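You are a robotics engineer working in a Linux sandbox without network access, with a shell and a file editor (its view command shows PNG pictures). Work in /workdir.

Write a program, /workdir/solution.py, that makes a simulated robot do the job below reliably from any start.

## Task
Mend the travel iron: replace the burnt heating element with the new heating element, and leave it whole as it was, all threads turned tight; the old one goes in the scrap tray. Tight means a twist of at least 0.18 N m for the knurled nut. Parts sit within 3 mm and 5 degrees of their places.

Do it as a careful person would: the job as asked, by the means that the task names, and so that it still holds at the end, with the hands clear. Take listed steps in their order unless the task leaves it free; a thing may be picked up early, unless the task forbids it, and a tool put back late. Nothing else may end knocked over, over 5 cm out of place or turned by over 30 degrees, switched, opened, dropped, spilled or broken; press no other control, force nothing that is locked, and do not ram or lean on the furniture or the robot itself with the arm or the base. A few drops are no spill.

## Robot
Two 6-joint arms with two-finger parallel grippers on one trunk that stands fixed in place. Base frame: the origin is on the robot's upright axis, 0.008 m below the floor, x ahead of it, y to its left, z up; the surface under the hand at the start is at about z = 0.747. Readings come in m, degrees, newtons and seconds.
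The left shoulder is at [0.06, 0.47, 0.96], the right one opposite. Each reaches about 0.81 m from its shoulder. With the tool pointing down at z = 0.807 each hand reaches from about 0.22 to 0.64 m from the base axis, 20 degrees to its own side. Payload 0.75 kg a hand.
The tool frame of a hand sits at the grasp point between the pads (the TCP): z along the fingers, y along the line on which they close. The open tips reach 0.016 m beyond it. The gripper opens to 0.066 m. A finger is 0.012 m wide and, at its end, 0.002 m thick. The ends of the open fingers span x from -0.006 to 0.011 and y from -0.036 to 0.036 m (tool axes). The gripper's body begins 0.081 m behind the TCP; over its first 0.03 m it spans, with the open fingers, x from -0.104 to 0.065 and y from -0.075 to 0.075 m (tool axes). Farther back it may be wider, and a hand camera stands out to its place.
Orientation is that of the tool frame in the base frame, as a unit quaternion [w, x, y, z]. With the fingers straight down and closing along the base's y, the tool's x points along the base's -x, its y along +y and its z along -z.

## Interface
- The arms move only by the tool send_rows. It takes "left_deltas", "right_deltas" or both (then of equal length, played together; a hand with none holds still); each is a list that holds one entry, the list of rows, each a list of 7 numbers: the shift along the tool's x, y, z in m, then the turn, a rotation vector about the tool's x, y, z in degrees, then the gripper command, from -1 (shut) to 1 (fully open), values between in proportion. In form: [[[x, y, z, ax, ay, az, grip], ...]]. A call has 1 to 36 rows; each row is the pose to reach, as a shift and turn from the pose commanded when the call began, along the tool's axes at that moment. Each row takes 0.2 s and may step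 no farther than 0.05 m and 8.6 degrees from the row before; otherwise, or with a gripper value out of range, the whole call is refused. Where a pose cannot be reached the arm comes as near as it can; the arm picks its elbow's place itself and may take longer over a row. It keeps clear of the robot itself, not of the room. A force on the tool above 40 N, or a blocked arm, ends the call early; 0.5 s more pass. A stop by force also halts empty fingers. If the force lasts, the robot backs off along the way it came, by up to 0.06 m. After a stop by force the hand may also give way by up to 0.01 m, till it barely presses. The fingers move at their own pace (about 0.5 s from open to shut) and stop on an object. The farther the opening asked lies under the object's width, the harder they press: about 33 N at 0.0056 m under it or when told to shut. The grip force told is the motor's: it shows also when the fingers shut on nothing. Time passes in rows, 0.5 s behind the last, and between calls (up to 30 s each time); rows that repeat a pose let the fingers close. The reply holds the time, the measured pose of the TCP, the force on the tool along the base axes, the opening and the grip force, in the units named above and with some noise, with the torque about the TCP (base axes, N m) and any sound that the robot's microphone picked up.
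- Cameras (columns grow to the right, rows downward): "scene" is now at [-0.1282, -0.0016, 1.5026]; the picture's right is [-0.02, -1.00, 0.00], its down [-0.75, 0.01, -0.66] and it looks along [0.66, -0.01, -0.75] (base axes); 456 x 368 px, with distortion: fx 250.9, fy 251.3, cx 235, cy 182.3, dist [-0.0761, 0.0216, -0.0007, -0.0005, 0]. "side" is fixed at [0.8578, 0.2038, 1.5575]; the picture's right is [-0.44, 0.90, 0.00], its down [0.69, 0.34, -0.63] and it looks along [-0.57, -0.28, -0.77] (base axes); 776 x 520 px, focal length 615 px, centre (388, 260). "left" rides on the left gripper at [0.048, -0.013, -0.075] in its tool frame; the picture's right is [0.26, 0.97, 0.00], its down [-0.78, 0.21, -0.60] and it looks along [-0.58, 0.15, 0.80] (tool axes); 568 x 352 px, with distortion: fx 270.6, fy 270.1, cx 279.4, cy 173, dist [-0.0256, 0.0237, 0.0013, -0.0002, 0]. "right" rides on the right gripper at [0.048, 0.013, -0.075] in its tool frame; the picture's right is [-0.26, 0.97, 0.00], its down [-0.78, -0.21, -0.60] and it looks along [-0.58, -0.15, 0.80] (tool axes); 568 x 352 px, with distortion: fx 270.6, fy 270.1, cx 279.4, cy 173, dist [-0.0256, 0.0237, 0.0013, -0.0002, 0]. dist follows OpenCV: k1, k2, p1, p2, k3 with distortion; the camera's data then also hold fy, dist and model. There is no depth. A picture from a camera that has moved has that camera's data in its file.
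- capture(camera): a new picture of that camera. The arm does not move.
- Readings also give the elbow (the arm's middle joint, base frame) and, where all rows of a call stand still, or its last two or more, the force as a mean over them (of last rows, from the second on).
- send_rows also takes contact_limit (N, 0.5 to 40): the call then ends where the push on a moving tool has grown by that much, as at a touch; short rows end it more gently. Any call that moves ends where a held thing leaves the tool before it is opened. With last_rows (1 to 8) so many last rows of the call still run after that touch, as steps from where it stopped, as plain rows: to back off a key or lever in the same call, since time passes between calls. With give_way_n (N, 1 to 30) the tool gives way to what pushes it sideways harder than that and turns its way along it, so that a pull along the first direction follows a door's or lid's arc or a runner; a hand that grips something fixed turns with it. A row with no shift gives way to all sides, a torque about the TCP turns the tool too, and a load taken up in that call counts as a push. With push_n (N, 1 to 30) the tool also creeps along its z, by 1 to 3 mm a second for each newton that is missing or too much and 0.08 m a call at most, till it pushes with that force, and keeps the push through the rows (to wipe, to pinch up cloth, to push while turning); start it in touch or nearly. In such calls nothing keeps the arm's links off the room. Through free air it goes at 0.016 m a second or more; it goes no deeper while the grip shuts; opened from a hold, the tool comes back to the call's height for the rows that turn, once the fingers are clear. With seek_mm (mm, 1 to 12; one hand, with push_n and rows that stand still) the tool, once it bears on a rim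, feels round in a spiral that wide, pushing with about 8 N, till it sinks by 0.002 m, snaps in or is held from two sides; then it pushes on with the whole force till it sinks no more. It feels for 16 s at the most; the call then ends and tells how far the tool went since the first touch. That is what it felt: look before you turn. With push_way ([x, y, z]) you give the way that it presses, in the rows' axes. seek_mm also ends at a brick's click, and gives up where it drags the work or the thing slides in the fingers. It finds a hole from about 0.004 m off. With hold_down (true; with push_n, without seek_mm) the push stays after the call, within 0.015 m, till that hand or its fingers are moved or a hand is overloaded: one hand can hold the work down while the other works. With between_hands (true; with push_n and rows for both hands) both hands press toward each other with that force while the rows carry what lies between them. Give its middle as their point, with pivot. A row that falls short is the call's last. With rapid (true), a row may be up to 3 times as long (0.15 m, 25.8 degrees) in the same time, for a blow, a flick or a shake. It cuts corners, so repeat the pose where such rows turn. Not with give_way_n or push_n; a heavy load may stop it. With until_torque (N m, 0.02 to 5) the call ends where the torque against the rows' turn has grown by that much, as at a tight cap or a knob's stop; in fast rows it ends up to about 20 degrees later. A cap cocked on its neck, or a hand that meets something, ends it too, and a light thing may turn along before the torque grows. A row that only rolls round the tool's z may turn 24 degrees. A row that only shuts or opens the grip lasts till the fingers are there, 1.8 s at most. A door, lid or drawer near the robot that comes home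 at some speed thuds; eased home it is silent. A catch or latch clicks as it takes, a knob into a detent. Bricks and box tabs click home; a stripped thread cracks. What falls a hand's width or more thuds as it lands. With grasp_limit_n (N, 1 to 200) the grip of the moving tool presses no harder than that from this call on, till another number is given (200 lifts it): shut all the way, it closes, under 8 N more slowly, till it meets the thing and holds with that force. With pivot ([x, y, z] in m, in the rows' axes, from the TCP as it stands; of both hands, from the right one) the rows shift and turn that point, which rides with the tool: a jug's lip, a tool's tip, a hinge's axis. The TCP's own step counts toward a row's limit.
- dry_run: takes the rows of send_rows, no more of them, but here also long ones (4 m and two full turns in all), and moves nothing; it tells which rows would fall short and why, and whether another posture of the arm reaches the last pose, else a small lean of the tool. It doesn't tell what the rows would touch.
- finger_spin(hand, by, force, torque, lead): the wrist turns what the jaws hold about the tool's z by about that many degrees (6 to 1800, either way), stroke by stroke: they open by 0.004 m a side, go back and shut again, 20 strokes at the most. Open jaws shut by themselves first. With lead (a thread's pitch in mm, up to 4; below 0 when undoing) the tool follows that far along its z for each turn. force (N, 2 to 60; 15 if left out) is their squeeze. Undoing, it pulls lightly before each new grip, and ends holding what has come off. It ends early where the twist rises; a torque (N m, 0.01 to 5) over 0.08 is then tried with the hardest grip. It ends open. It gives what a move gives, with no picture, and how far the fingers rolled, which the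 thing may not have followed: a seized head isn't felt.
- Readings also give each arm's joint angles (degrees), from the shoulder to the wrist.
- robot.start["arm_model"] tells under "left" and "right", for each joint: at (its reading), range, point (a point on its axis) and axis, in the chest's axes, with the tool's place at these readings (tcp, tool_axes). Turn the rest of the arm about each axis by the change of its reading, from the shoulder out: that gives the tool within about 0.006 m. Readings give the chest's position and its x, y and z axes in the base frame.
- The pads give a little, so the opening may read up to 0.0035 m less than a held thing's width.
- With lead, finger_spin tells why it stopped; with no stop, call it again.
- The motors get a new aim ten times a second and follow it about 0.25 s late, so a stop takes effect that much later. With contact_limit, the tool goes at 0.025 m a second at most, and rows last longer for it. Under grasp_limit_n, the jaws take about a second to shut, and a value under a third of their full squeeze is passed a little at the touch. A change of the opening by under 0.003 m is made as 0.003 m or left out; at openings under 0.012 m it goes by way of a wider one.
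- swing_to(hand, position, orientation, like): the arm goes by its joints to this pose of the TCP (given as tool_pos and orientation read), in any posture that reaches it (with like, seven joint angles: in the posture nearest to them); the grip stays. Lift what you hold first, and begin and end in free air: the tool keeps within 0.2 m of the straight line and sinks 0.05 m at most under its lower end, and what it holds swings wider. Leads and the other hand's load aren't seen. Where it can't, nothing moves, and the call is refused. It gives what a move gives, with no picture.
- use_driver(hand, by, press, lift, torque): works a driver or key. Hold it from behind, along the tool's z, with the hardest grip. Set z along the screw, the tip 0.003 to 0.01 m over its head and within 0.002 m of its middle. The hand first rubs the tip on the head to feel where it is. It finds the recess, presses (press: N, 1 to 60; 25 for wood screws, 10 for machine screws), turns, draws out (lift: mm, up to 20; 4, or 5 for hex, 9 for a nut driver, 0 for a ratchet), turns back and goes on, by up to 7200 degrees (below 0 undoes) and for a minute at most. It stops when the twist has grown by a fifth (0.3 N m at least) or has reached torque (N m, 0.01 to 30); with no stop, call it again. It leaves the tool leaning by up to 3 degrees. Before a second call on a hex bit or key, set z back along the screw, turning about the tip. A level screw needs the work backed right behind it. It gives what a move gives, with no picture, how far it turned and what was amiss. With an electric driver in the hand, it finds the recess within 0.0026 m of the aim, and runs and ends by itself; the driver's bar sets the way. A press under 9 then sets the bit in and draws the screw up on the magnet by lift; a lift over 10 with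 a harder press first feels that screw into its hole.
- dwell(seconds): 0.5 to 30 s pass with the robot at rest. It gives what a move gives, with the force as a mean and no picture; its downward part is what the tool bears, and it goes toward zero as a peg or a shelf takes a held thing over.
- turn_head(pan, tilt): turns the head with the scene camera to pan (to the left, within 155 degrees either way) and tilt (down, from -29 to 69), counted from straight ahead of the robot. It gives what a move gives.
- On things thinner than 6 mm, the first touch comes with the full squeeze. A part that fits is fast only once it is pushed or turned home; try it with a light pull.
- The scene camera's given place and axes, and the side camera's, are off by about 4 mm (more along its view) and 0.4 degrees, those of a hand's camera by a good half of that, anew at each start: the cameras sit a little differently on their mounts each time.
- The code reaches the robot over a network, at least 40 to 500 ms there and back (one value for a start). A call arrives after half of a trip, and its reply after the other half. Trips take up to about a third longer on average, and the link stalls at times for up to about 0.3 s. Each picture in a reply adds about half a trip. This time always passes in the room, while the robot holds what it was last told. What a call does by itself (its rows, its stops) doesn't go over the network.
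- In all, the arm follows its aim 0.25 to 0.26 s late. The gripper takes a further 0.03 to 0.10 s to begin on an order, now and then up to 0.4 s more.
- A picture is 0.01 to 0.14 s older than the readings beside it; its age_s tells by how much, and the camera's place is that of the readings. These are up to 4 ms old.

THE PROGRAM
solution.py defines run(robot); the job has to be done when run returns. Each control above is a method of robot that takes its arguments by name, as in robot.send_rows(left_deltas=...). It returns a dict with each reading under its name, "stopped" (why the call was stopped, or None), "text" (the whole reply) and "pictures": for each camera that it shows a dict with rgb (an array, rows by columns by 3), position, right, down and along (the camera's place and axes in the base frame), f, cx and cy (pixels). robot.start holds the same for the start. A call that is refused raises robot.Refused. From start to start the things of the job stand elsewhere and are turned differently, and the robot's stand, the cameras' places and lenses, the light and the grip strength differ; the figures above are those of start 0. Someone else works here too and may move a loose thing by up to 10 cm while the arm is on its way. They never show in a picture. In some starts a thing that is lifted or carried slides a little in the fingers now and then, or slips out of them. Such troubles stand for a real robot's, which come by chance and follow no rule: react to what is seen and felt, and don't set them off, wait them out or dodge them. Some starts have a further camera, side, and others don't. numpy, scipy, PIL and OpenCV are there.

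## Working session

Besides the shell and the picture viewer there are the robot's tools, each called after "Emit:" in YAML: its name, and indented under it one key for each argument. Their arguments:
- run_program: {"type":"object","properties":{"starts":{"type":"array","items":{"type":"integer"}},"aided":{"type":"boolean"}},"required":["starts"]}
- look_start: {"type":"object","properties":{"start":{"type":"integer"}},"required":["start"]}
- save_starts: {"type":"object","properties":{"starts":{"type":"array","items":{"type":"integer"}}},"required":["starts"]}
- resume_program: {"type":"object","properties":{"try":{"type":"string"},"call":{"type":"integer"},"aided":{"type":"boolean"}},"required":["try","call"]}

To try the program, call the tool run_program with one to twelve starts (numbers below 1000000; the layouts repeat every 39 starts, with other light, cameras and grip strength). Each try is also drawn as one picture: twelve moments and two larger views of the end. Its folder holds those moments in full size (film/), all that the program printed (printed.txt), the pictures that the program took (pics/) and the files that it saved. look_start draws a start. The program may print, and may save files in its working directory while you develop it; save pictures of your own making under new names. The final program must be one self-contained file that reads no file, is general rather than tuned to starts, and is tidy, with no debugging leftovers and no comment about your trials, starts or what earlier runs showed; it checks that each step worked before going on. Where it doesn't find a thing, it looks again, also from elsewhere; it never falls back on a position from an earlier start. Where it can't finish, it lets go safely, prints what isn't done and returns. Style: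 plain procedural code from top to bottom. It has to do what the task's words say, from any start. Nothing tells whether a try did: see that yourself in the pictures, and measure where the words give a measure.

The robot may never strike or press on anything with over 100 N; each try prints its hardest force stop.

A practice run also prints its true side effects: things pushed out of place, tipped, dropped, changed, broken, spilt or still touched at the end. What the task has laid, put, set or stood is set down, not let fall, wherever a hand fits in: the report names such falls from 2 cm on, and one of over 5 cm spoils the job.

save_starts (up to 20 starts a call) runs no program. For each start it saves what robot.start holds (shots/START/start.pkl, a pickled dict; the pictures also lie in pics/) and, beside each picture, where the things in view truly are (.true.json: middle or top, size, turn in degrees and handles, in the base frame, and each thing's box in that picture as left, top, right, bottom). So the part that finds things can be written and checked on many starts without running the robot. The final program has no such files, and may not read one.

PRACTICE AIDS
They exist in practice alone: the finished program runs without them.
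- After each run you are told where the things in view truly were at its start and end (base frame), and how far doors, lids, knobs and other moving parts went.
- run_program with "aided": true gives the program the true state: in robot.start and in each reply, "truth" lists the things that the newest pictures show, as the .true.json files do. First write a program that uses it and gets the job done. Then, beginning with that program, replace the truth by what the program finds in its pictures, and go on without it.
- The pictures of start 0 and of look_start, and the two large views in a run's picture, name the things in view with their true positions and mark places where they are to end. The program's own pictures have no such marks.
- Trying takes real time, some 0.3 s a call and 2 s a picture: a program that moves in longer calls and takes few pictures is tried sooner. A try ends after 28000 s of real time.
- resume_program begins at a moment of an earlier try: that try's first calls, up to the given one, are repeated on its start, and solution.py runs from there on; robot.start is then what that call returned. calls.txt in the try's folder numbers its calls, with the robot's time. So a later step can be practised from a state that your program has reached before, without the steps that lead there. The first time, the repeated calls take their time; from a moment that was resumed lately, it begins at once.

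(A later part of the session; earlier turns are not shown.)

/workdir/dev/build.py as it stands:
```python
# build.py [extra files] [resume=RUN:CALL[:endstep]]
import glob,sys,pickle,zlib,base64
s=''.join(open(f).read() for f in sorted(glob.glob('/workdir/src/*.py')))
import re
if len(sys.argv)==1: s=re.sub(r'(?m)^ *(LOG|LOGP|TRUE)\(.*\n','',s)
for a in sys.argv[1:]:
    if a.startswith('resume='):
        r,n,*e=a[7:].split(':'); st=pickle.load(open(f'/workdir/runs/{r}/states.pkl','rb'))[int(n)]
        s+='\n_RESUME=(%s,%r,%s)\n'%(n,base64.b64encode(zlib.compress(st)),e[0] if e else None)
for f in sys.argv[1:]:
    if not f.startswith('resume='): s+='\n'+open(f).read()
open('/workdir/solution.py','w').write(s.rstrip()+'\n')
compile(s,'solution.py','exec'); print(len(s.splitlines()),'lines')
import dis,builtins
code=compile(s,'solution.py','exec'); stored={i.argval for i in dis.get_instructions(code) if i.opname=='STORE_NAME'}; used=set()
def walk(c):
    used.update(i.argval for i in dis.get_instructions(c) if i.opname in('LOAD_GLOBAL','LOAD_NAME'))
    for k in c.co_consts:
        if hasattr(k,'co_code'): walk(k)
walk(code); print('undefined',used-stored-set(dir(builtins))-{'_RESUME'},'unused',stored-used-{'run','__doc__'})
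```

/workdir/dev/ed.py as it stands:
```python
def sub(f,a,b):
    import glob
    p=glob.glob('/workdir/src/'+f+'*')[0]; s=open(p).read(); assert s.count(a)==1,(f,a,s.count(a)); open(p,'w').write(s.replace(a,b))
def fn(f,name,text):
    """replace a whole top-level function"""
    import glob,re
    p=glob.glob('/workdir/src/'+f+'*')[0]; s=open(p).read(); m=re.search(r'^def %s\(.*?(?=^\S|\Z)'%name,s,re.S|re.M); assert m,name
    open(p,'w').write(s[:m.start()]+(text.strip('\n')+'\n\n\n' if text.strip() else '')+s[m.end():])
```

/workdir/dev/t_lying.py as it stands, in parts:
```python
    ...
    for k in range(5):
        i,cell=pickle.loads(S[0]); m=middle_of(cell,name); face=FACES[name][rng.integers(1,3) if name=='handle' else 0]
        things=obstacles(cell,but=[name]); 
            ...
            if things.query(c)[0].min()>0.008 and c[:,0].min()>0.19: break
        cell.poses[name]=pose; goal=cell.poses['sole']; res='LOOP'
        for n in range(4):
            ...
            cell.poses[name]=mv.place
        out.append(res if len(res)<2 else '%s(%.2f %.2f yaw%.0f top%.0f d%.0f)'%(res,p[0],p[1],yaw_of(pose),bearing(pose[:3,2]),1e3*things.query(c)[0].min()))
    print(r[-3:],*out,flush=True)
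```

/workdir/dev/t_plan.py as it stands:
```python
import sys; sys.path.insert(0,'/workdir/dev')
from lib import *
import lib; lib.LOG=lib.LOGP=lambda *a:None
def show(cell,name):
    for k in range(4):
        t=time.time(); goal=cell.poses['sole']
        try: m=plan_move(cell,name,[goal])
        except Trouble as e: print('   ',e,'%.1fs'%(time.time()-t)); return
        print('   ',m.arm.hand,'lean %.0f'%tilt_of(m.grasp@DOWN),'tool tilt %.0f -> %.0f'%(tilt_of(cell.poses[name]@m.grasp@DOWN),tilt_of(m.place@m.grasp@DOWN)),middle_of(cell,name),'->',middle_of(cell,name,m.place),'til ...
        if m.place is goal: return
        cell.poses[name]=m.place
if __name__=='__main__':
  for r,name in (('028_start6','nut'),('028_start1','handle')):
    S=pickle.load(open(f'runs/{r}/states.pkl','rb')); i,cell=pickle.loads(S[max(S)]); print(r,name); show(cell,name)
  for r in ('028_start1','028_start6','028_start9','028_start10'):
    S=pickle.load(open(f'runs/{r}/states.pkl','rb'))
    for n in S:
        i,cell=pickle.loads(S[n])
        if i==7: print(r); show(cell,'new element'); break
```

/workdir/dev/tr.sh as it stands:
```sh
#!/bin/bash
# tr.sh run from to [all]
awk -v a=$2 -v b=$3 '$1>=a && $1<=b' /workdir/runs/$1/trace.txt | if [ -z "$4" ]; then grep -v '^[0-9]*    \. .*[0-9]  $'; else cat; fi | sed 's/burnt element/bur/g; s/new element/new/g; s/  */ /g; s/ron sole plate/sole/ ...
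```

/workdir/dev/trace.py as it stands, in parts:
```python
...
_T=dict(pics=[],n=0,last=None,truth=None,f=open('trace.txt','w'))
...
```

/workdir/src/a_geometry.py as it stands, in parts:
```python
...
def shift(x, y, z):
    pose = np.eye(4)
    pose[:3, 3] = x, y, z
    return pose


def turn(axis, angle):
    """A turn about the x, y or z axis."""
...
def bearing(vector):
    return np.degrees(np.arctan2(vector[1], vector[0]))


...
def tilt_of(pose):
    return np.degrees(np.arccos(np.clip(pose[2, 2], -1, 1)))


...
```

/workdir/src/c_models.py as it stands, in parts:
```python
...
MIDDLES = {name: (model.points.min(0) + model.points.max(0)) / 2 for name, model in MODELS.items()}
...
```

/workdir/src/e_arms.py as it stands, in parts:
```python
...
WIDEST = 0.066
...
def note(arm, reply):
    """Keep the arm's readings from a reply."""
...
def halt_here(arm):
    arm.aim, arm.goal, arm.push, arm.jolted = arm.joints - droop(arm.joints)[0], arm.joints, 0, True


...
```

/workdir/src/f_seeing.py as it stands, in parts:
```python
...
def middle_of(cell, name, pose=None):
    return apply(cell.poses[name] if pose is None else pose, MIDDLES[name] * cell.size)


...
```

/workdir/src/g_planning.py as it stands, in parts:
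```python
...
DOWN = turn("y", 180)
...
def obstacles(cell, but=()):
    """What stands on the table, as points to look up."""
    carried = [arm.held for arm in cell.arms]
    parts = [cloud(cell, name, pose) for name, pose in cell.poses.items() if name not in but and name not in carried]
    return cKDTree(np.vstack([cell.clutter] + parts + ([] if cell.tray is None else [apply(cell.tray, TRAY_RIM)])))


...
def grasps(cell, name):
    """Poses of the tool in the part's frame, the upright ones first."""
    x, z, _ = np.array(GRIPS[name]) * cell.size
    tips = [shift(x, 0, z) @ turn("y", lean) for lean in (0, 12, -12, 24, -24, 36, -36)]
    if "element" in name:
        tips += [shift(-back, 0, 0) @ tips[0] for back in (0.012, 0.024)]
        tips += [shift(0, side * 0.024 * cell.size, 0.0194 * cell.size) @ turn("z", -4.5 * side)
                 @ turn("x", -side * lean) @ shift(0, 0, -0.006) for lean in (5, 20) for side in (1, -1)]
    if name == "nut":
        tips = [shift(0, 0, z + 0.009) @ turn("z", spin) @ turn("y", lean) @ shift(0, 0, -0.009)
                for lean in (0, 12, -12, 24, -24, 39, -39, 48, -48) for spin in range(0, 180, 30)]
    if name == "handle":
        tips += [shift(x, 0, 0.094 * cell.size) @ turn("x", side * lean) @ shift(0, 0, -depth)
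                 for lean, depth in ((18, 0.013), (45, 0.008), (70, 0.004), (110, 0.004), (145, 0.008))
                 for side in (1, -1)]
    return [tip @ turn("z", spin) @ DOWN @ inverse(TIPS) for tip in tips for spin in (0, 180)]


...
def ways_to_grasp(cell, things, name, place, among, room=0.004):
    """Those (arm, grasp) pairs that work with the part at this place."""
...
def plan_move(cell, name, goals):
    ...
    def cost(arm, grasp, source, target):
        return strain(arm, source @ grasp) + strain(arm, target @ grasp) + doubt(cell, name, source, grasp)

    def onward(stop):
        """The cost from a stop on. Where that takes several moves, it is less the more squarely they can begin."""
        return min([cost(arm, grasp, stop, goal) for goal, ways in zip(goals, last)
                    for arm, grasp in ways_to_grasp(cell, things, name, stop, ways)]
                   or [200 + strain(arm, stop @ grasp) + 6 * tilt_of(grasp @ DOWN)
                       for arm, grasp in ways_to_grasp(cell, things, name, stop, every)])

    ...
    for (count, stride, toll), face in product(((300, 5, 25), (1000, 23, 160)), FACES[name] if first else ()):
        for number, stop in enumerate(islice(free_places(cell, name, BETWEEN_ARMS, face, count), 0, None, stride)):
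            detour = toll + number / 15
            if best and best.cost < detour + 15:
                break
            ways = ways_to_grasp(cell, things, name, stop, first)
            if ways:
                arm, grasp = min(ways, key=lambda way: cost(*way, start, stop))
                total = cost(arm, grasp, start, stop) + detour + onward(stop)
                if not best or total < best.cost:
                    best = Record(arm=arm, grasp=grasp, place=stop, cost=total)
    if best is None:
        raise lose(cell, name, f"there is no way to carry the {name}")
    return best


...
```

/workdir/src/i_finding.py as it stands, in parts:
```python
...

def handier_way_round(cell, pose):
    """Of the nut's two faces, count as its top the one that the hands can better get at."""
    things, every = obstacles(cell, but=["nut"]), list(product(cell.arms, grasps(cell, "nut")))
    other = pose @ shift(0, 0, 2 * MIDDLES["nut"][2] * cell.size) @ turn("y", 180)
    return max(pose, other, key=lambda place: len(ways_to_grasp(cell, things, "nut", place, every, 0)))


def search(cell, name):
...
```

```bash
cd /workdir && sed -i "s/face=FACES\[name\]\[rng.integers(1,3) if name=='handle' else 0\]/face=FACES[name][rng.integers(1,3) if name=='handle' else -1]/; s/cell.poses\[name\]=pose; goal/cell.poses[name]=pose=handier_way_round(cell,pose) if name=='nut' else pose; t0=time.time(); goal/; s/out.append(res if len(res)<2 else/out.append(res+'(%.0fs)'%(time.time()-t0) if len(res)<2 else/" dev/t_lying.py && nproc && timeout 550 python3 dev/t_lying.py nut 1
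```

```text
2
783 1(10s) NOWAY(0.50 0.26 yaw10 top-80 d19) NOWAY(0.53 0.21 yaw94 top4 d31) NOWAY(0.51 0.22 yaw-14 top-104 d37) 1(14s)
788 1(9s) 1(13s) 1(14s) NOWAY(0.32 0.35 yaw-68 top-158 d9) NOWAY(0.41 0.34 yaw88 top-2 d9)
789 1(6s) 1(8s) 1(5s) NOWAY(0.32 0.14 yaw-172 top98 d9) 1(6s)
790 NOWAY(0.41 0.29 yaw6 top-84 d10) 2(28s) 1(10s) 1(10s) 1(9s)
791 2(24s) 1(9s) 2(22s) 2(23s) 1(5s)
793 1(8s) NOWAY(0.25 0.23 yaw-77 top-167 d64) 2(32s) 1(14s) 2(23s)
794 1(30s) 1(8s) NOWAY(0.41 0.19 yaw19 top-71 d12) NOWAY(0.32 0.13 yaw58 top-32 d14) 1(7s)
796 NOWAY(0.38 0.31 yaw-130 top140 d16) NOWAY(0.38 0.28 yaw-14 top-104 d28) 1(8s) NOWAY(0.40 0.32 yaw-3 top-93 d16) 1(15s)
```

```bash
cd /workdir && python3 - <<'E'
import sys; sys.path.insert(0,'dev')
from ed import *
sub('g','''                for lean in (0, 12, -12, 24, -24, 39, -39, 48, -48) for spin in range(0, 180, 30)]
''','''                for lean in (0, 12, 24, 39, 48, 70, 90) for spin in range(0, 360 if lean else 180, 30)]
''')
E
timeout 570 python3 dev/t_lying.py nut 1
```

```text
783 2(86s) 1(24s) 2(86s) 2(60s) 1(22s)
788 2(54s) 1(25s) 1(17s) 2(56s) 1(20s)
```

```bash
cd /workdir && python3 - <<'E'
import sys; sys.path.insert(0,'dev')
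from ed import *
sub('g','''                for lean in (0, 12, 24, 39, 48, 70, 90) for spin in range(0, 360 if lean else 180, 30)]
''','''                for lean, spin in [*product((0, 12, -12, 24, -24), range(0, 180, 30)), *product((39, 48, 75), [90])]]
''')
fn('i','handier_way_round','''def handier_way_round(cell, pose):
    """The nut's pose with its x level, and with that face as its top which the hands can better get at."""
    things, every = obstacles(cell, but=["nut"]), list(product(cell.arms, grasps(cell, "nut")))
    places = [shift(*middle_of(cell, "nut", pose)) @ turn("z", bearing(side[:2, 2]) + 90) @ turn("x", tilt_of(side))
              @ shift(*-MIDDLES["nut"] * cell.size) for side in (pose, pose @ DOWN)]
    return max(places, key=lambda place: len(ways_to_grasp(cell, things, "nut", place, every, 0)) + place[2, 2])
''')
sub('g','''                total = cost(arm, grasp, start, stop) + detour + onward(stop)
''','''                total = cost(arm, grasp, start, stop) + detour + onward(stop)
''')
E
timeout 570 python3 dev/t_lying.py nut 1
```

```text
783 2(37s) NOWAY(0.50 0.26 yaw10 top-80 d19) 2(39s) 2(32s) 1(8s)
788 2(27s) 1(9s) 1(7s) 2(28s) NOWAY(0.41 0.34 yaw88 top-2 d9)
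789 1(6s) 1(6s) 1(6s) 2(23s) 2(23s)
790 2(32s) 2(29s) 1(10s) 2(30s) 2(30s)
791 2(28s) NOWAY(0.24 0.22 yaw-142 top128 d29) 2(22s) 2(24s) 2(20s)
```

```bash
cd /workdir && python3 - <<'E'
import sys; sys.path.insert(0,'dev')
from ed import *
sub('g','''        tips = [shift(0, 0, z + 0.009) @ turn("z", spin) @ turn("y", lean) @ shift(0, 0, -0.009)
                for lean, spin in [*product((0, 12, -12, 24, -24), range(0, 180, 30)), *product((39, 48, 75), [90])]]
''','''        flat, on_rim = product((0, 12, -12, 24, -24), range(0, 180, 30)), product((39, 48, 85), (60, 90, 120))
        tips = [shift(0, 0, z + 0.009) @ turn("z", spin) @ turn("y", lean) @ shift(0, 0, -0.009)
                for lean, spin in (*flat, *on_rim)]
''')
E
python3 dev/build.py dev/trace.py resume=050_start862:602 && sed -n 618,630p runs/050_start862/calls.txt | cut -c1-150; bash dev/tr.sh 050_start862 618 626 all
```

```text
1804 lines
undefined set() unused set()
618 1426.9 s send_rows
619 1428.2 s send_rows
620 1430.6 s send_rows
621 1430.8 s capture
622 1433.4 s send_rows
623 1434.8 s send_rows
624 1437.1 s send_rows
625 1439.5 s send_rows
626 1440.5 s swing_to
627 1443.0 s send_rows
628 1444.0 s swing_to
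629 1444.2 s capture
630 1453.6 s send_rows
618 . r t1427 [ 340.7 -256.2 762.2] q5 -1.7 F [2.3, 0.9, 3.5] Mz 0.05 op44.1 0.1 
619 . r t1428 [ 340.3 -255.7 762.1] q5 -1.6 F [2.7, 2.8, 7.5] Mz -0.09 op24.7 32.9 
619 lift right nut
620 . r t1431 [ 338.4 -256.7 789.4] q5 -1.7 F [0.5, -0.4, -6.5] Mz -0.03 op24.7 32.8 
621 fit 94 nut 0.56 [-0.2 0.2 -0.1 -0.1 0.1 -0.1] tilt0.5 ERR [6.4 2. 3. ] -166 t1
621 fit 94 nut 0.63 [ 0.6 0.5 -1.9 4.1 -5.2 -0.2] tilt6.1 ERR [7.2 2.4 1.2] -166 t1
622 . r t1433 [ 339.2 -256.8 847.4] q5 -1.8 F [1.5, 1.2, 0.3] Mz -0.04 op0.0 26.0 STOP stopped in row 5 (right hand): the held thing left the tool; the commanded pose is 
622 TROUBLE stopped in row 5 (right hand): the held thing left the tool; the commanded pose is now the measured one
622 recover 
623 . r t1435 [ 338.9 -257.1 847.4] q5 -1.8 F [-2.5, -1.3, -0.3] Mz 0.06 op20.1 0.1 
624 . r t1437 [ 337.7 -256.8 904.4] q5 -2.0 F [-0.2, -0.4, -5.9] Mz 0.02 op20.1 0.1 
625 . r t1440 [ 337.7 -257. 904.4] q5 -1.9 F [-2.0, -1.7, -1.6] Mz 0.01 op66.1 0.1 
625 search nut
626 . swing r t1440 [ 338.3 -256. 906.1] q5 -2.0 F [-0.4, -0.5, -6.0] Mz 0.0 op66.1 0.0 
```

```bash
cd /workdir && cat > dev/hack_lost.py <<'E'
_b=begin
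def begin(robot):
    cell=_b(robot); cell.lost.add(_LOST); cell.fallen.add(_LOST); _T['n']=_CALL
    if _LOST in cell.stack: cell.stack.remove(_LOST)
    for a in cell.arms: note(a,robot.start); halt_here(a); a.grip=WIDEST
    return cell
E
echo "_LOST='nut'; _CALL=625" > /tmp/h.py; python3 dev/build.py dev/trace.py dev/hack_lost.py /tmp/h.py resume=050_start862:602
```

```text
1813 lines
undefined set() unused set()
```

Emit:
resume_program:
  try: "050_start862"
  call: 625
  aided: true

```text
start 862: the program ran to its end; ended at 2073 s after 282 calls; force stops 0; side effects: none; picture: runs/052_start862/film.png
truly, at the start (base frame, m): travel iron sole plate middle [0.501, -0.196, 0.774], turned -16.0 degrees; new heating element middle [0.41, -0.344, 0.764], turned 5.0 degrees; travel iron hood middle [0.501, -0.196, 0.775], turned -16.0 degrees; knurled nut middle [0.485, -0.192, 0.795], turned 109.0 degrees; travel iron handle middle [0.489, -0.193, 0.82], turned -16.0 degrees; scrap top [0.495, 0.039, 0.752], turned -68.0 degrees; scrap tray middle [0.495, 0.039, 0.753], turned -68.0 degrees; spares tray middle [0.335, -0.435, 0.753], turned -93.0 degrees
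truly, at the end (base frame, m): travel iron sole plate middle [0.5, -0.2, 0.774], turned -16.0 degrees; new heating element middle [0.496, -0.199, 0.765], turned -16.0 degrees; travel iron hood middle [0.499, -0.201, 0.775], turned -16.0 degrees; knurled nut middle [0.484, -0.196, 0.794], turned -166.0 degrees; travel iron handle middle [0.488, -0.197, 0.82], turned -16.0 degrees; burnt heating element middle [0.495, 0.043, 0.759], turned -68.0 degrees; scrap top [0.495, 0.039, 0.752], turned -68.0 degrees; spares tray middle [0.335, -0.435, 0.753], turned -93.0 degrees
While starting the nut on its thread: the nut is not where it was
The nut is tight: 0.41 N m at the wrist.
The iron is mended.
```

```bash
cd /workdir; f=runs/052_start862/trace.txt; grep "STEP\|TROUBLE\|search\|set_down\|take_hold\|entered" $f | cut -c1-120; grep " fit [0-9]* nut " $f | awk '{k=$1; if($5>b[k]){b[k]=$5; l[k]=$0}} END{for(k in l) print l[k]}' | sort -n | sed 's/  */ /g' | head -14; grep "true knurled" $f | tail -1
```

```text
625 search  nut
632 STEP 9 put_on nut
632 take_hold  right nut 
647 set_down  right 
659 take_hold  left nut 
676 set_down  left 
694 take_hold  right nut 
697 TROUBLE the nut is not where it was
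697 search  nut
705 STEP 9 put_on nut
710 take_hold  right nut 
736 entered nut 0 15.0 [-2.2 -1.   5.8 -0.3  0.5  0.1]
742 STEP 10 tighten nut
869 STEP 11 put_on handle
873 take_hold  right handle 
895 entered handle 0 13.5 [ 1.  -3.   3.1 -0.5 -0.1  0.1]
632 fit 1 nut 0.61 [ 0.2 1.5 -0.5 3.6 0.8 3.2] tilt86.2 ERR [ 9.4 2.1 -0.7] 4 t90
636 fit 2 nut 0.74 [-1.5 -0.2 1.4 -8.6 -2. -2.3] tilt85.0 ERR [7.9 2. 0.7] -179 t90
647 fit 3 nut 0.73 [ 0.1 -1.8 -3.7 -4.4 -1. -1.3] tilt85.4 ERR [7.8 0.9 0.3] -178 t89
651 fit 4 nut 0.71 [ 0.2 0.3 -0.6 0.2 -0.1 -0.2] tilt89.4 ERR [ 5.2 1.4 -0. ] 179 t94
659 fit 5 nut 0.58 [-2.2 -4.1 4. 3. -0.4 -0.4] tilt86.8 ERR [ 4.6 -0.6 5.3] -180 t90
666 fit 6 nut 0.61 [ 0.3 -0.6 -7.9 0.4 -0.1 -0.4] tilt92.5 ERR [ 1.1 -14.4 -11.4] 179 t90
676 fit 7 nut 0.61 [ 2.5 4.6 0.7 -5.5 2.6 0.5] tilt95.7 ERR [ 1.2 -11.5 6.1] 180 t90
681 fit 8 nut 0.56 [-0. 0. -0.1 0. -0.2 -0.1] tilt0.3 ERR [ 11.1 -14.7 5.3] -157 t2
687 fit 9 nut 0.63 [ 5.3 0. -8.8 0.7 0.1 0.2] tilt1.0 ERR [ 12.3 -11.8 6.4] -157 t0
697 fit 11 nut 0.18 [-10.8 1.7 -4.1 -5.4 -1. 0.1] tilt5.6 ERR [ 2.5 -19.1 -1.2] -157 t0
705 fit 13 nut 0.71 [ 0.2 -0.3 -0.5 -2.2 0.4 -0.1] tilt5.8 ERR [ 9.1 -4.6 -0.5] 46 t0
714 fit 15 nut 0.72 [-3. 5.2 -0.5 -5.8 3.3 -0.2] tilt6.7 ERR [4.6 2.2 2.1] 64 t0
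726 fit 16 nut 0.65 [ 0.1 -0.2 -0. 0.1 0. -0.1] tilt0.6 ERR [5.1 2.4 2.7] 65 t1
731 fit 17 nut 0.67 [-0.2 0.2 -0.4 0.1 -1.2 0.2] tilt1.6 ERR [7.1 0.9 3.4] -77 t0
862   true knurled nut [0.484, -0.195, 0.794] -166.0 0 [0.788, 0.801]
```

```bash
cd /workdir && cat > /tmp/h.py <<'E'
_LOST='nut'; _CALL=625
_h=handier_way_round
def handier_way_round(cell,pose):
    p=_h(cell,pose)
    if tilt_of(p)>60 and not _T.get('flipped'):
        _T['flipped']=1; p=p@shift(0,0,2*MIDDLES['nut'][2]*cell.size)@DOWN
    return p
E
python3 dev/build.py dev/trace.py dev/hack_lost.py /tmp/h.py resume=050_start862:602:11
```

```text
1819 lines
undefined set() unused set()
```

Emit:
resume_program:
  try: "050_start862"
  call: 625
  aided: true

```text
start 862: the program ran to its end; ended at 1988 s after 255 calls; force stops 0; side effects: none; picture: runs/053_start862/film.png
truly, at the start (base frame, m): travel iron sole plate middle [0.501, -0.196, 0.774], turned -16.0 degrees; new heating element middle [0.41, -0.344, 0.764], turned 5.0 degrees; travel iron hood middle [0.501, -0.196, 0.775], turned -16.0 degrees; knurled nut middle [0.485, -0.192, 0.795], turned 109.0 degrees; travel iron handle middle [0.489, -0.193, 0.82], turned -16.0 degrees; scrap top [0.495, 0.039, 0.752], turned -68.0 degrees; scrap tray middle [0.495, 0.039, 0.753], turned -68.0 degrees; spares tray middle [0.335, -0.435, 0.753], turned -93.0 degrees
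truly, at the end (base frame, m): travel iron sole plate middle [0.5, -0.199, 0.774], turned -16.0 degrees; travel iron hood middle [0.5, -0.2, 0.775], turned -16.0 degrees; knurled nut middle [0.484, -0.195, 0.794], turned -97.0 degrees; travel iron handle middle [0.519, -0.388, 0.778], turned 40.0 degrees; burnt heating element middle [0.495, 0.043, 0.759], turned -68.0 degrees; scrap top [0.495, 0.039, 0.752], turned -68.0 degrees; spares tray middle [0.335, -0.435, 0.753], turned -93.0 degrees
While starting the nut on its thread: the nut doesn't lie as it seemed to
The nut is tight: 0.41 N m at the wrist.
The iron is mended.
```

```bash
cd /workdir; f=runs/053_start862/trace.txt; grep "STEP\|TROUBLE\|search\|set_down\|take_hold\|entered\|on pins" $f | cut -c1-120 | head -40; grep " fit [0-9]* nut " $f | awk '{k=$1; if($5>b[k]){b[k]=$5; l[k]=$0}} END{for(k in l) print l[k]}' | sort -n | sed 's/  */ /g' | head -14; grep "true knurled" $f | tail -1
```

```text
625 search  nut
643 STEP 9 put_on nut
643 take_hold  right nut 
646 TROUBLE the nut doesn't lie as it seemed to
646 STEP 9 put_on nut
646 take_hold  right nut 
660 set_down  right 
671 take_hold  left nut 
691 set_down  left 
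707 take_hold  right nut 
730 entered nut 0 15.0 [ 1.3 -0.9  8.9 -0.1 -0.2  0.2]
736 on pins nut 5.5837930445081785
736 STEP 10 tighten nut
744 on pins nut 5.302072749163389
754 on pins nut 4.6273641166521
764 on pins nut 3.9019488856673057
774 on pins nut 3.141926781959903
785 on pins nut 2.440473865261472
795 on pins nut 1.9202351463778466
828 on pins nut 0.9067609359880713
838 on pins nut 0.32722132853735264
848 on pins nut -0.017209787934624465
632 fit 1 nut 0.49 [ 0. 2.1 -1.2 2.5 0.7 1.6] tilt94.0 ERR [ 9.2 3.1 -0.8] -178 t90
643 fit 4 nut 0.47 [ 2.3 2.1 3. -4.3 -0.6 -2.2] tilt80.1 ERR [10.8 -0. -2.2] 176 t90
646 fit 5 nut 0.63 [-1.3 1.9 0.1 12.2 1.8 4.2] tilt88.2 ERR [ 9.5 1.9 -2.1] -1 t90
650 fit 6 nut 0.61 [-0.2 1.4 2.1 4.6 0.5 1.7] tilt85.3 ERR [8.6 1.9 6. ] 2 t90
660 fit 7 nut 0.47 [ 6.5 -1.3 -8.8 1.6 1.3 2.6] tilt88.1 ERR [13.3 1.1 -3.6] 3 t90
664 fit 8 nut 0.46 [-7.2 2.9 1.2 4.5 9.6 -0.3] tilt10.8 ERR [4.4 0.6 2.2] -37 t175
671 fit 9 nut 0.61 [-0.9 0.5 0.6 0.2 0.7 -1.2] tilt6.8 ERR [5.2 0.9 1.7] -41 t180
679 fit 10 nut 0.68 [ 1.4 -1.1 2.7 -9.3 -9.4 0.5] tilt6.7 ERR [ 6.6 -0.2 4.3] -41 t180
691 fit 11 nut 0.60 [ 2.2 -3.6 -0.4 -5.3 -4.1 0.3] tilt6.3 ERR [ 6.8 -0.7 1.1] -41 t180
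694 fit 12 nut 0.59 [-0.1 -0.1 -0.5 -3.5 5.7 0.3] tilt6.6 ERR [10.8 -7.3 1.2] -41 t179
701 fit 13 nut 0.67 [ 4.9 -0.4 1.5 -5.1 5.1 -0.1] tilt7.4
710 fit 15 nut 0.64 [ -1.3 12.3 -11.4 4.5 -3.4 -0.4] tilt5.7
722 fit 16 nut 0.58 [-0.5 -0.3 -0.3 5.9 -3.6 -0.5] tilt6.5 ERR [4.9 0.9 2.3] -40 t179
726 fit 17 nut 0.60 [-0.5 0.3 -3.8 0.3 -6. 0.1] tilt6.5 ERR [7.3 0.4 2.6] -176 t179
870   true knurled nut [0.484, -0.194, 0.794] -97.0 180 [0.788, 0.801]
```

```bash
cd /workdir && cp -r src old/src10 && python3 dev/build.py dev/trace.py
```

```text
1802 lines
undefined set() unused set()
```

Emit:
run_program:
  starts: [866,867,869,870,871,872,873,875,876,877,878,879]
  aided: true

```text
start 866: the program ran to its end; ended at 1283 s after 583 calls; force stops 0; side effects: none; picture: runs/054_start866/film.png
truly, at the start (base frame, m): travel iron sole plate middle [0.342, 0.205, 0.762], turned -29.0 degrees; new heating element middle [0.402, 0.007, 0.755], turned 174.0 degrees; travel iron hood middle [0.342, 0.205, 0.763], turned -29.0 degrees; knurled nut middle [0.328, 0.213, 0.783], turned -169.0 degrees; travel iron handle middle [0.332, 0.211, 0.806], turned -29.0 degrees; scrap top [0.298, 0.421, 0.74], turned -74.0 degrees; spares tray middle [0.357, -0.061, 0.742], turned -77.0 degrees; scrap tray middle [0.298, 0.421, 0.741], turned -74.0 degrees; small orange t-shirt middle [0.34, 0.815, 0.77], its own corners (two of the hem, then the upper outer ends) [[0.263, 0.782, 0.741], [0.325, 0.815, 0.74], [0.408, 0.724, 0.74], [0.268, 0.874, 0.74]], the middle of its top edge [0.421, 0.806, 0.744], 20% lying open; ironing tub middle [0.425, 0.822, 0.774], turned -77.0 degrees
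truly, at the end (base frame, m): travel iron sole plate middle [0.338, 0.212, 0.762], turned -29.0 degrees; new heating element middle [0.334, 0.214, 0.753], turned -30.0 degrees; travel iron hood middle [0.339, 0.212, 0.763], turned -30.0 degrees; knurled nut middle [0.324, 0.22, 0.781], turned 154.0 degrees; travel iron handle middle [0.328, 0.217, 0.806], turned -29.0 degrees; burnt heating element middle [0.296, 0.416, 0.747], turned -74.0 degrees; scrap top [0.298, 0.421, 0.74], turned -74.0 degrees; scrap tray middle [0.298, 0.421, 0.741], turned -74.0 degrees; small orange t-shirt middle [0.34, 0.815, 0.77], its own corners (two of the hem, then the upper outer ends) [[0.263, 0.782, 0.741], [0.325, 0.815, 0.74], [0.408, 0.724, 0.74], [0.268, 0.874, 0.74]], the middle of its top edge [0.421, 0.806, 0.744], 20% lying open; ironing tub middle [0.425, 0.822, 0.774], turned -77.0 degrees; small orange t-shirt middle [0.511, 0.841, 0.77], its own corners (two of the hem, then the upper outer ends) [[0.484, 0.825, 0.74], [0.512, 0.823, 0.74], [0.593, 0.773, 0.74], [0.475, 0.935, 0.74]], the middle of its top edge [0.546, 0.879, 0.741], 21% lying open
The nut is tight: 0.39 N m at the wrist.
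The iron is mended.

start 867: the program ran to its end; ended at 1556 s after 660 calls; force stops 0; side effects: none; picture: runs/054_start867/film.png
truly, at the start (base frame, m): travel iron sole plate middle [0.4, 0.038, 0.771], turned -64.0 degrees; new heating element middle [0.436, -0.202, 0.76], turned -172.0 degrees; travel iron hood middle [0.4, 0.038, 0.771], turned -64.0 degrees; knurled nut middle [0.393, 0.054, 0.792], turned -64.0 degrees; travel iron handle middle [0.395, 0.05, 0.82], turned -64.0 degrees; scrap top [0.451, 0.348, 0.747], turned -74.0 degrees; scrap tray middle [0.451, 0.348, 0.747], turned -74.0 degrees; spares tray middle [0.496, -0.222, 0.747], turned -80.0 degrees
truly, at the end (base frame, m): travel iron sole plate middle [0.403, 0.034, 0.771], turned -66.0 degrees; new heating element middle [0.401, 0.038, 0.76], turned -66.0 degrees; travel iron hood middle [0.403, 0.033, 0.771], turned -66.0 degrees; knurled nut middle [0.396, 0.05, 0.792], turned -3.0 degrees; travel iron handle middle [0.398, 0.046, 0.82], turned -66.0 degrees; burnt heating element middle [0.45, 0.347, 0.754], turned -74.0 degrees; scrap top [0.451, 0.348, 0.747], turned -74.0 degrees; small orange t-shirt middle [0.522, 0.654, 0.776], its own corners (two of the hem, then the upper outer ends) [[0.443, 0.624, 0.747], [0.507, 0.654, 0.746], [0.585, 0.559, 0.746], [0.452, 0.716, 0.746]], the middle of its top edge [0.602, 0.641, 0.75], 20% lying open; scrap tray middle [0.451, 0.348, 0.747], turned -74.0 degrees; ironing tub middle [0.607, 0.657, 0.782], turned -80.0 degrees
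The nut is tight: 0.43 N m at the wrist.
The iron is mended.

start 869: the program ran to its end; ended at 1426 s after 637 calls; force stops 1, the hardest at 49 N; side effects: none; picture: runs/054_start869/film.png
truly, at the start (base frame, m): travel iron sole plate middle [0.329, 0.021, 0.758], turned -71.0 degrees; new heating element middle [0.441, -0.238, 0.747], turned 50.0 degrees; travel iron hood middle [0.329, 0.021, 0.758], turned -71.0 degrees; knurled nut middle [0.324, 0.037, 0.777], turned 80.0 degrees; travel iron handle middle [0.325, 0.033, 0.802], turned -71.0 degrees; scrap top [0.416, 0.298, 0.737], turned -117.0 degrees; scrap tray middle [0.416, 0.298, 0.737], turned -117.0 degrees; spares tray middle [0.365, -0.298, 0.737], turned -89.0 degrees
truly, at the end (base frame, m): travel iron sole plate middle [0.324, 0.017, 0.758], turned -72.0 degrees; new heating element middle [0.323, 0.022, 0.748], turned -72.0 degrees; travel iron hood middle [0.324, 0.017, 0.758], turned -72.0 degrees; knurled nut middle [0.319, 0.033, 0.777], turned -142.0 degrees; travel iron handle middle [0.32, 0.029, 0.802], turned -72.0 degrees; burnt heating element middle [0.417, 0.298, 0.743], turned 62.0 degrees; scrap top [0.417, 0.298, 0.737], turned -117.0 degrees; spares tray middle [0.365, -0.298, 0.737], turned -89.0 degrees; small orange t-shirt middle [0.617, 0.563, 0.765], its own corners (two of the hem, then the upper outer ends) [[0.534, 0.555, 0.737], [0.603, 0.567, 0.736], [0.653, 0.455, 0.735], [0.567, 0.641, 0.735]], the middle of its top edge [0.691, 0.53, 0.739], 20% lying open; scrap tray middle [0.417, 0.298, 0.737], turned -117.0 degrees
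While fitting the hood: the fingers missed the hood
The nut is tight: 0.44 N m at the wrist.
The iron is mended.

start 870: the program ran to its end; ended at 1271 s after 613 calls; force stops 0; side effects: none; picture: runs/054_start870/film.png
truly, at the start (base frame, m): travel iron sole plate middle [0.427, 0.105, 0.767], turned -69.0 degrees; new heating element middle [0.407, -0.312, 0.76], turned -153.0 degrees; travel iron hood middle [0.427, 0.105, 0.768], turned -69.0 degrees; knurled nut middle [0.421, 0.12, 0.787], turned -168.0 degrees; travel iron handle middle [0.422, 0.116, 0.812], turned -69.0 degrees; scrap top [0.485, 0.328, 0.745], turned -105.0 degrees; scrap tray middle [0.485, 0.328, 0.746], turned -105.0 degrees; spares tray middle [0.446, -0.227, 0.747], turned -83.0 degrees
truly, at the end (base frame, m): travel iron sole plate middle [0.416, 0.113, 0.767], turned -68.0 degrees; new heating element middle [0.414, 0.116, 0.758], turned -68.0 degrees; travel iron hood middle [0.416, 0.112, 0.768], turned -68.0 degrees; knurled nut middle [0.41, 0.128, 0.786], turned 180.0 degrees; travel iron handle middle [0.412, 0.124, 0.812], turned -68.0 degrees; burnt heating element middle [0.485, 0.332, 0.752], turned 76.0 degrees; scrap top [0.489, 0.326, 0.745], turned -105.0 degrees; scrap tray middle [0.489, 0.326, 0.746], turned -105.0 degrees
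The nut is tight: 0.38 N m at the wrist.
The iron is mended.

start 871: the program ran to its end; ended at 1370 s after 626 calls; force stops 0; side effects: none; picture: runs/054_start871/film.png
truly, at the start (base frame, m): travel iron sole plate middle [0.376, 0.154, 0.775], turned -84.0 degrees; new heating element middle [0.388, -0.181, 0.765], turned 86.0 degrees; travel iron hood middle [0.376, 0.154, 0.775], turned -84.0 degrees; knurled nut middle [0.374, 0.172, 0.796], turned -84.0 degrees; travel iron handle middle [0.375, 0.167, 0.824], turned -84.0 degrees; scrap top [0.316, 0.384, 0.75], turned -55.0 degrees; spares tray middle [0.348, -0.15, 0.751], turned -80.0 degrees; scrap tray middle [0.316, 0.384, 0.751], turned -55.0 degrees; small orange t-shirt middle [0.443, 0.713, 0.78], its own corners (two of the hem, then the upper outer ends) [[0.362, 0.691, 0.751], [0.428, 0.715, 0.75], [0.497, 0.612, 0.749], [0.38, 0.781, 0.749]], the middle of its top edge [0.521, 0.692, 0.753], 20% lying open; ironing tub middle [0.528, 0.708, 0.783], turned -85.0 degrees
truly, at the end (base frame, m): travel iron sole plate middle [0.374, 0.16, 0.775], turned -84.0 degrees; new heating element middle [0.373, 0.164, 0.764], turned -84.0 degrees; travel iron hood middle [0.373, 0.159, 0.775], turned -84.0 degrees; knurled nut middle [0.372, 0.178, 0.796], turned 156.0 degrees; travel iron handle middle [0.372, 0.173, 0.824], turned -84.0 degrees; burnt heating element middle [0.317, 0.381, 0.757], turned -54.0 degrees; scrap top [0.316, 0.384, 0.75], turned -55.0 degrees; small orange t-shirt middle [0.443, 0.713, 0.78], its own corners (two of the hem, then the upper outer ends) [[0.362, 0.691, 0.751], [0.428, 0.715, 0.75], [0.497, 0.612, 0.749], [0.38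, 0.781, 0.749]], the middle of its top edge [0.521, 0.692, 0.753], 20% lying open; scrap tray middle [0.316, 0.384, 0.751], turned -55.0 degrees; ironing tub middle [0.528, 0.708, 0.783], turned -85.0 degrees; small orange t-shirt middle [0.616, 0.713, 0.78], its own corners (two of the hem, then the upper outer ends) [[0.587, 0.702, 0.75], [0.614, 0.695, 0.749], [0.687, 0.634, 0.749], [0.594, 0.812, 0.75]], the middle of its top edge [0.656, 0.746, 0.75], 21% lying open
The nut is tight: 0.45 N m at the wrist.
The iron is mended.

start 872: the program ran to its end; ended at 1557 s after 665 calls; force stops 0; side effects: none; picture: runs/054_start872/film.png
truly, at the start (base frame, m): travel iron sole plate middle [0.379, 0.026, 0.775], turned -140.0 degrees; new heating element middle [0.347, -0.233, 0.766], turned 116.0 degrees; travel iron hood middle [0.379, 0.026, 0.775], turned -140.0 degrees; knurled nut middle [0.392, 0.037, 0.795], turned -24.0 degrees; travel iron handle middle [0.388, 0.034, 0.819], turned -140.0 degrees; scrap top [0.442, 0.268, 0.753], turned -84.0 degrees; spares tray middle [0.355, -0.296, 0.753], turned -117.0 degrees; scrap tray middle [0.442, 0.268, 0.754], turned -84.0 degrees
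truly, at the end (base frame, m): travel iron sole plate middle [0.375, 0.028, 0.775], turned -142.0 degrees; new heating element middle [0.379, 0.031, 0.765], turned -142.0 degrees; travel iron hood middle [0.375, 0.028, 0.775], turned -142.0 degrees; knurled nut middle [0.388, 0.038, 0.794], turned 138.0 degrees; travel iron handle middle [0.385, 0.036, 0.819], turned -142.0 degrees; burnt heating element middle [0.441, 0.266, 0.76], turned -84.0 degrees; scrap top [0.442, 0.268, 0.753], turned -84.0 degrees; spares tray middle [0.356, -0.296, 0.753], turned -118.0 degrees; scrap tray middle [0.442, 0.268, 0.754], turned -84.0 degrees
While lifting the hood off: stopped in row 8 (left hand): the held thing left the tool; the commanded pose is now the measured one
While fitting the new element: stopped in row 5 (left hand): the held thing left the tool; the commanded pose is now the measured one
While fitting the new element: the new element is not where it was
The nut is tight: 0.36 N m at the wrist.
The iron is mended.

start 873: the program ran to its end; ended at 1158 s after 558 calls; force stops 0; side effects: none; picture: runs/054_start873/film.png
truly, at the start (base frame, m): travel iron sole plate middle [0.345, -0.022, 0.761], turned -136.0 degrees; new heating element middle [0.302, -0.25, 0.752], turned 80.0 degrees; travel iron hood middle [0.345, -0.022, 0.762], turned -136.0 degrees; knurled nut middle [0.357, -0.01, 0.782], turned 48.0 degrees; travel iron handle middle [0.354, -0.013, 0.808], turned -136.0 degrees; scrap top [0.562, 0.244, 0.738], turned -92.0 degrees; spares tray middle [0.347, -0.3, 0.739], turned -113.0 degrees
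truly, at the end (base frame, m): travel iron sole plate middle [0.343, -0.019, 0.761], turned -140.0 degrees; new heating element middle [0.346, -0.015, 0.751], turned -141.0 degrees; travel iron hood middle [0.344, -0.019, 0.762], turned -140.0 degrees; knurled nut middle [0.356, -0.007, 0.782], turned -148.0 degrees; travel iron handle middle [0.353, -0.01, 0.808], turned -141.0 degrees; burnt heating element middle [0.56, 0.241, 0.745], turned -93.0 degrees; scrap top [0.562, 0.244, 0.738], turned -92.0 degrees; spares tray middle [0.347, -0.3, 0.739], turned -113.0 degrees
The nut is tight: 0.36 N m at the wrist.
The iron is mended.

start 875: the program ran to its end; ended at 1182 s after 564 calls; force stops 0; side effects: none; picture: runs/054_start875/film.png
truly, at the start (base frame, m): travel iron sole plate middle [0.331, 0.058, 0.773], turned -77.0 degrees; new heating element middle [0.376, -0.245, 0.764], turned -40.0 degrees; travel iron hood middle [0.331, 0.058, 0.773], turned -77.0 degrees; knurled nut middle [0.327, 0.075, 0.795], turned 12.0 degrees; travel iron handle middle [0.328, 0.07, 0.819], turned -77.0 degrees; scrap top [0.336, 0.315, 0.75], turned -81.0 degrees; scrap tray middle [0.336, 0.315, 0.751], turned -81.0 degrees; spares tray middle [0.345, -0.219, 0.751], turned -94.0 degrees; small orange t-shirt middle [0.559, 0.652, 0.779], its own corners (two of the hem, then the upper outer ends) [[0.476, 0.639, 0.751], [0.544, 0.655, 0.75], [0.601, 0.546, 0.749], [0.504, 0.727, 0.749]], the middle of its top edge [0.635, 0.623, 0.753], 20% lying open
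truly, at the end (base frame, m): travel iron sole plate middle [0.338, 0.06, 0.773], turned -77.0 degrees; new heating element middle [0.336, 0.065, 0.763], turned -77.0 degrees; travel iron hood middle [0.338, 0.059, 0.773], turned -77.0 degrees; knurled nut middle [0.334, 0.076, 0.793], turned 75.0 degrees; travel iron handle middle [0.335, 0.072, 0.819], turned -77.0 degrees; burnt heating element middle [0.334, 0.313, 0.757], turned -81.0 degrees; scrap top [0.336, 0.315, 0.75], turned -81.0 degrees; small orange t-shirt middle [0.559, 0.652, 0.779], its own corners (two of the hem, then the upper outer ends) [[0.476, 0.639, 0.751], [0.544, 0.655, 0.75], [0.601, 0.546, 0.749], [0.504, 0.727, 0.749]], the middle of its top edge [0.635, 0.623, 0.753], 20% lying open; scrap tray middle [0.336, 0.315, 0.751], turned -81.0 degrees; ironing tub middle [0.643, 0.637, 0.782], turned -92.0 degrees
The nut is tight: 0.44 N m at the wrist.
The iron is mended.

start 876: the program ran to its end; ended at 1333 s after 678 calls; force stops 0; side effects: none; picture: runs/054_start876/film.png
truly, at the start (base frame, m): travel iron sole plate middle [0.464, -0.083, 0.761], turned -56.0 degrees; new heating element middle [0.378, -0.352, 0.753], turned 27.0 degrees; travel iron hood middle [0.464, -0.083, 0.762], turned -56.0 degrees; knurled nut middle [0.455, -0.069, 0.781], turned -56.0 degrees; travel iron handle middle [0.457, -0.073, 0.806], turned -56.0 degrees; scrap top [0.424, 0.195, 0.74], turned -71.0 degrees; scrap tray middle [0.424, 0.195, 0.74], turned -71.0 degrees; spares tray middle [0.328, -0.365, 0.74], turned -100.0 degrees
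truly, at the end (base frame, m): travel iron sole plate middle [0.465, -0.08, 0.761], turned -58.0 degrees; new heating element middle [0.462, -0.076, 0.752], turned -58.0 degrees; travel iron hood middle [0.465, -0.08, 0.762], turned -58.0 degrees; knurled nut middle [0.456, -0.065, 0.781], turned -49.0 degrees; travel iron handle middle [0.459, -0.069, 0.806], turned -58.0 degrees; burnt heating element middle [0.423, 0.194, 0.746], turned -71.0 degrees; scrap top [0.424, 0.195, 0.74], turned -71.0 degrees; spares tray middle [0.326, -0.365, 0.74], turned -100.0 degrees
While fitting the hood: the fingers missed the hood
The nut is tight: 0.46 N m at the wrist.
The iron is mended.

start 877: the program ran to its end; ended at 1363 s after 675 calls; force stops 0; side effects: none; picture: runs/054_start877/film.png
truly, at the start (base frame, m): travel iron sole plate middle [0.491, 0.133, 0.768], turned -122.0 degrees; new heating element middle [0.492, -0.246, 0.761], turned -23.0 degrees; travel iron hood middle [0.491, 0.133, 0.769], turned -122.0 degrees; knurled nut middle [0.5, 0.147, 0.789], turned 109.0 degrees; travel iron handle middle [0.497, 0.143, 0.811], turned -122.0 degrees; scrap top [0.378, 0.38, 0.748], turned -65.0 degrees; scrap tray middle [0.378, 0.38, 0.749], turned -65.0 degrees; spares tray middle [0.449, -0.189, 0.749], turned -100.0 degrees; small orange t-shirt middle [0.553, 0.701, 0.777], its own corners (two of the hem, then the upper outer ends) [[0.473, 0.677, 0.748], [0.539, 0.702, 0.747], [0.609, 0.601, 0.747], [0.489, 0.768, 0.747]], the middle of its top edge [0.632, 0.682, 0.751], 20% lying open
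truly, at the end (base frame, m): travel iron sole plate middle [0.488, 0.134, 0.768], turned -122.0 degrees; new heating element middle [0.49, 0.138, 0.759], turned -122.0 degrees; travel iron hood middle [0.488, 0.134, 0.769], turned -122.0 degrees; knurled nut middle [0.496, 0.148, 0.787], turned -114.0 degrees; travel iron handle middle [0.494, 0.144, 0.811], turned -122.0 degrees; burnt heating element middle [0.378, 0.375, 0.755], turned -65.0 degrees; scrap top [0.376, 0.379, 0.748], turned -64.0 degrees; scrap tray middle [0.376, 0.379, 0.749], turned -64.0 degrees; small orange t-shirt middle [0.553, 0.701, 0.777], its own corners (two of the hem, then the upper outer ends) [[0.473, 0.677, 0.748], [0.539, 0.702, 0.747], [0.609, 0.601, 0.747], [0.489, 0.768, 0.747]], the middle of its top edge [0.632, 0.682, 0.751], 20% lying open; ironing tub middle [0.638, 0.697, 0.78], turned -84.0 degrees
While fitting the new element: stopped in row 10 (right hand): the held thing left the tool; the commanded pose is now the measured one
While fitting the new element: the fingers missed the new element
While fitting the new element: the fingers missed the new element
The nut is tight: 0.43 N m at the wrist.
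The iron is mended.

start 878: the program ran to its end; ended at 1394 s after 647 calls; force stops 0; side effects: none; picture: runs/054_start878/film.png
truly, at the start (base frame, m): travel iron sole plate middle [0.366, 0.23, 0.763], turned -49.0 degrees; new heating element middle [0.55, -0.119, 0.754], turned -34.0 degrees; travel iron hood middle [0.366, 0.23, 0.764], turned -49.0 degrees; knurled nut middle [0.355, 0.243, 0.784], turned -49.0 degrees; travel iron handle middle [0.358, 0.24, 0.812], turned -49.0 degrees; scrap top [0.265, 0.488, 0.739], turned -51.0 degrees; spares tray middle [0.512, -0.058, 0.74], turned -52.0 degrees; scrap tray middle [0.265, 0.488, 0.739], turned -51.0 degrees; small orange t-shirt middle [0.417, 0.828, 0.769], its own corners (two of the hem, then the upper outer ends) [[0.341, 0.792, 0.74], [0.402, 0.828, 0.739], [0.487, 0.739, 0.738], [0.342, 0.885, 0.738]], the middle of its top edge [0.498, 0.822, 0.742], 20% lying open
truly, at the end (base frame, m): travel iron sole plate middle [0.357, 0.237, 0.763], turned -50.0 degrees; new heating element middle [0.354, 0.24, 0.753], turned -50.0 degrees; travel iron hood middle [0.357, 0.236, 0.764], turned -50.0 degrees; knurled nut middle [0.345, 0.25, 0.784], turned -98.0 degrees; travel iron handle middle [0.348, 0.247, 0.812], turned -50.0 degrees; burnt heating element middle [0.265, 0.485, 0.746], turned -51.0 degrees; scrap top [0.265, 0.488, 0.739], turned -51.0 degrees; scrap tray middle [0.265, 0.488, 0.739], turned -51.0 degrees; small orange t-shirt middle [0.417, 0.828, 0.769], its own corners (two of the hem, then the upper outer ends) [[0.341, 0.792, 0.74], [0.402, 0.828, 0.739], [0.487, 0.739, 0.738], [0.342, 0.885, 0.738]], the middle of its top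 edge [0.498, 0.822, 0.742], 20% lying open; ironing tub middle [0.501, 0.838, 0.776], turned -75.0 degrees
While starting the nut on its thread: the nut doesn't lie as it seemed to
The nut is tight: 0.54 N m at the wrist.
The iron is mended.

start 879: the program ran to its end; ended at 1404 s after 678 calls; force stops 0; side effects: none; picture: runs/054_start879/film.png
truly, at the start (base frame, m): travel iron sole plate middle [0.424, 0.055, 0.761], turned -113.0 degrees; new heating element middle [0.365, -0.273, 0.752], turned 1.0 degrees; travel iron hood middle [0.424, 0.055, 0.762], turned -113.0 degrees; knurled nut middle [0.431, 0.072, 0.783], turned -113.0 degrees; travel iron handle middle [0.43, 0.067, 0.81], turned -113.0 degrees; scrap top [0.419, 0.359, 0.737], turned -123.0 degrees; spares tray middle [0.377, -0.239, 0.738], turned -67.0 degrees; scrap tray middle [0.419, 0.359, 0.737], turned -123.0 degrees
truly, at the end (base frame, m): travel iron sole plate middle [0.426, 0.056, 0.761], turned -113.0 degrees; new heating element middle [0.428, 0.061, 0.751], turned -113.0 degrees; travel iron hood middle [0.426, 0.055, 0.762], turned -113.0 degrees; knurled nut middle [0.433, 0.073, 0.782], turned -147.0 degrees; travel iron handle middle [0.431, 0.068, 0.81], turned -113.0 degrees; burnt heating element middle [0.42, 0.361, 0.744], turned 57.0 degrees; scrap top [0.42, 0.358, 0.737], turned -123.0 degrees; scrap tray middle [0.42, 0.358, 0.737], turned -123.0 degrees; small orange t-shirt middle [0.619, 0.599, 0.766], its own corners (two of the hem, then the upper outer ends) [[0.535, 0.596, 0.738], [0.605, 0.605, 0.736], [0.649, 0.49, 0.736], [0.572, 0.68, 0.736]], the middle of its top edge [0.691, 0.562, 0.74], 20% lying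 open
While fitting the hood: the hood is not where it was
The nut is tight: 0.43 N m at the wrist.
The iron is mended.
```

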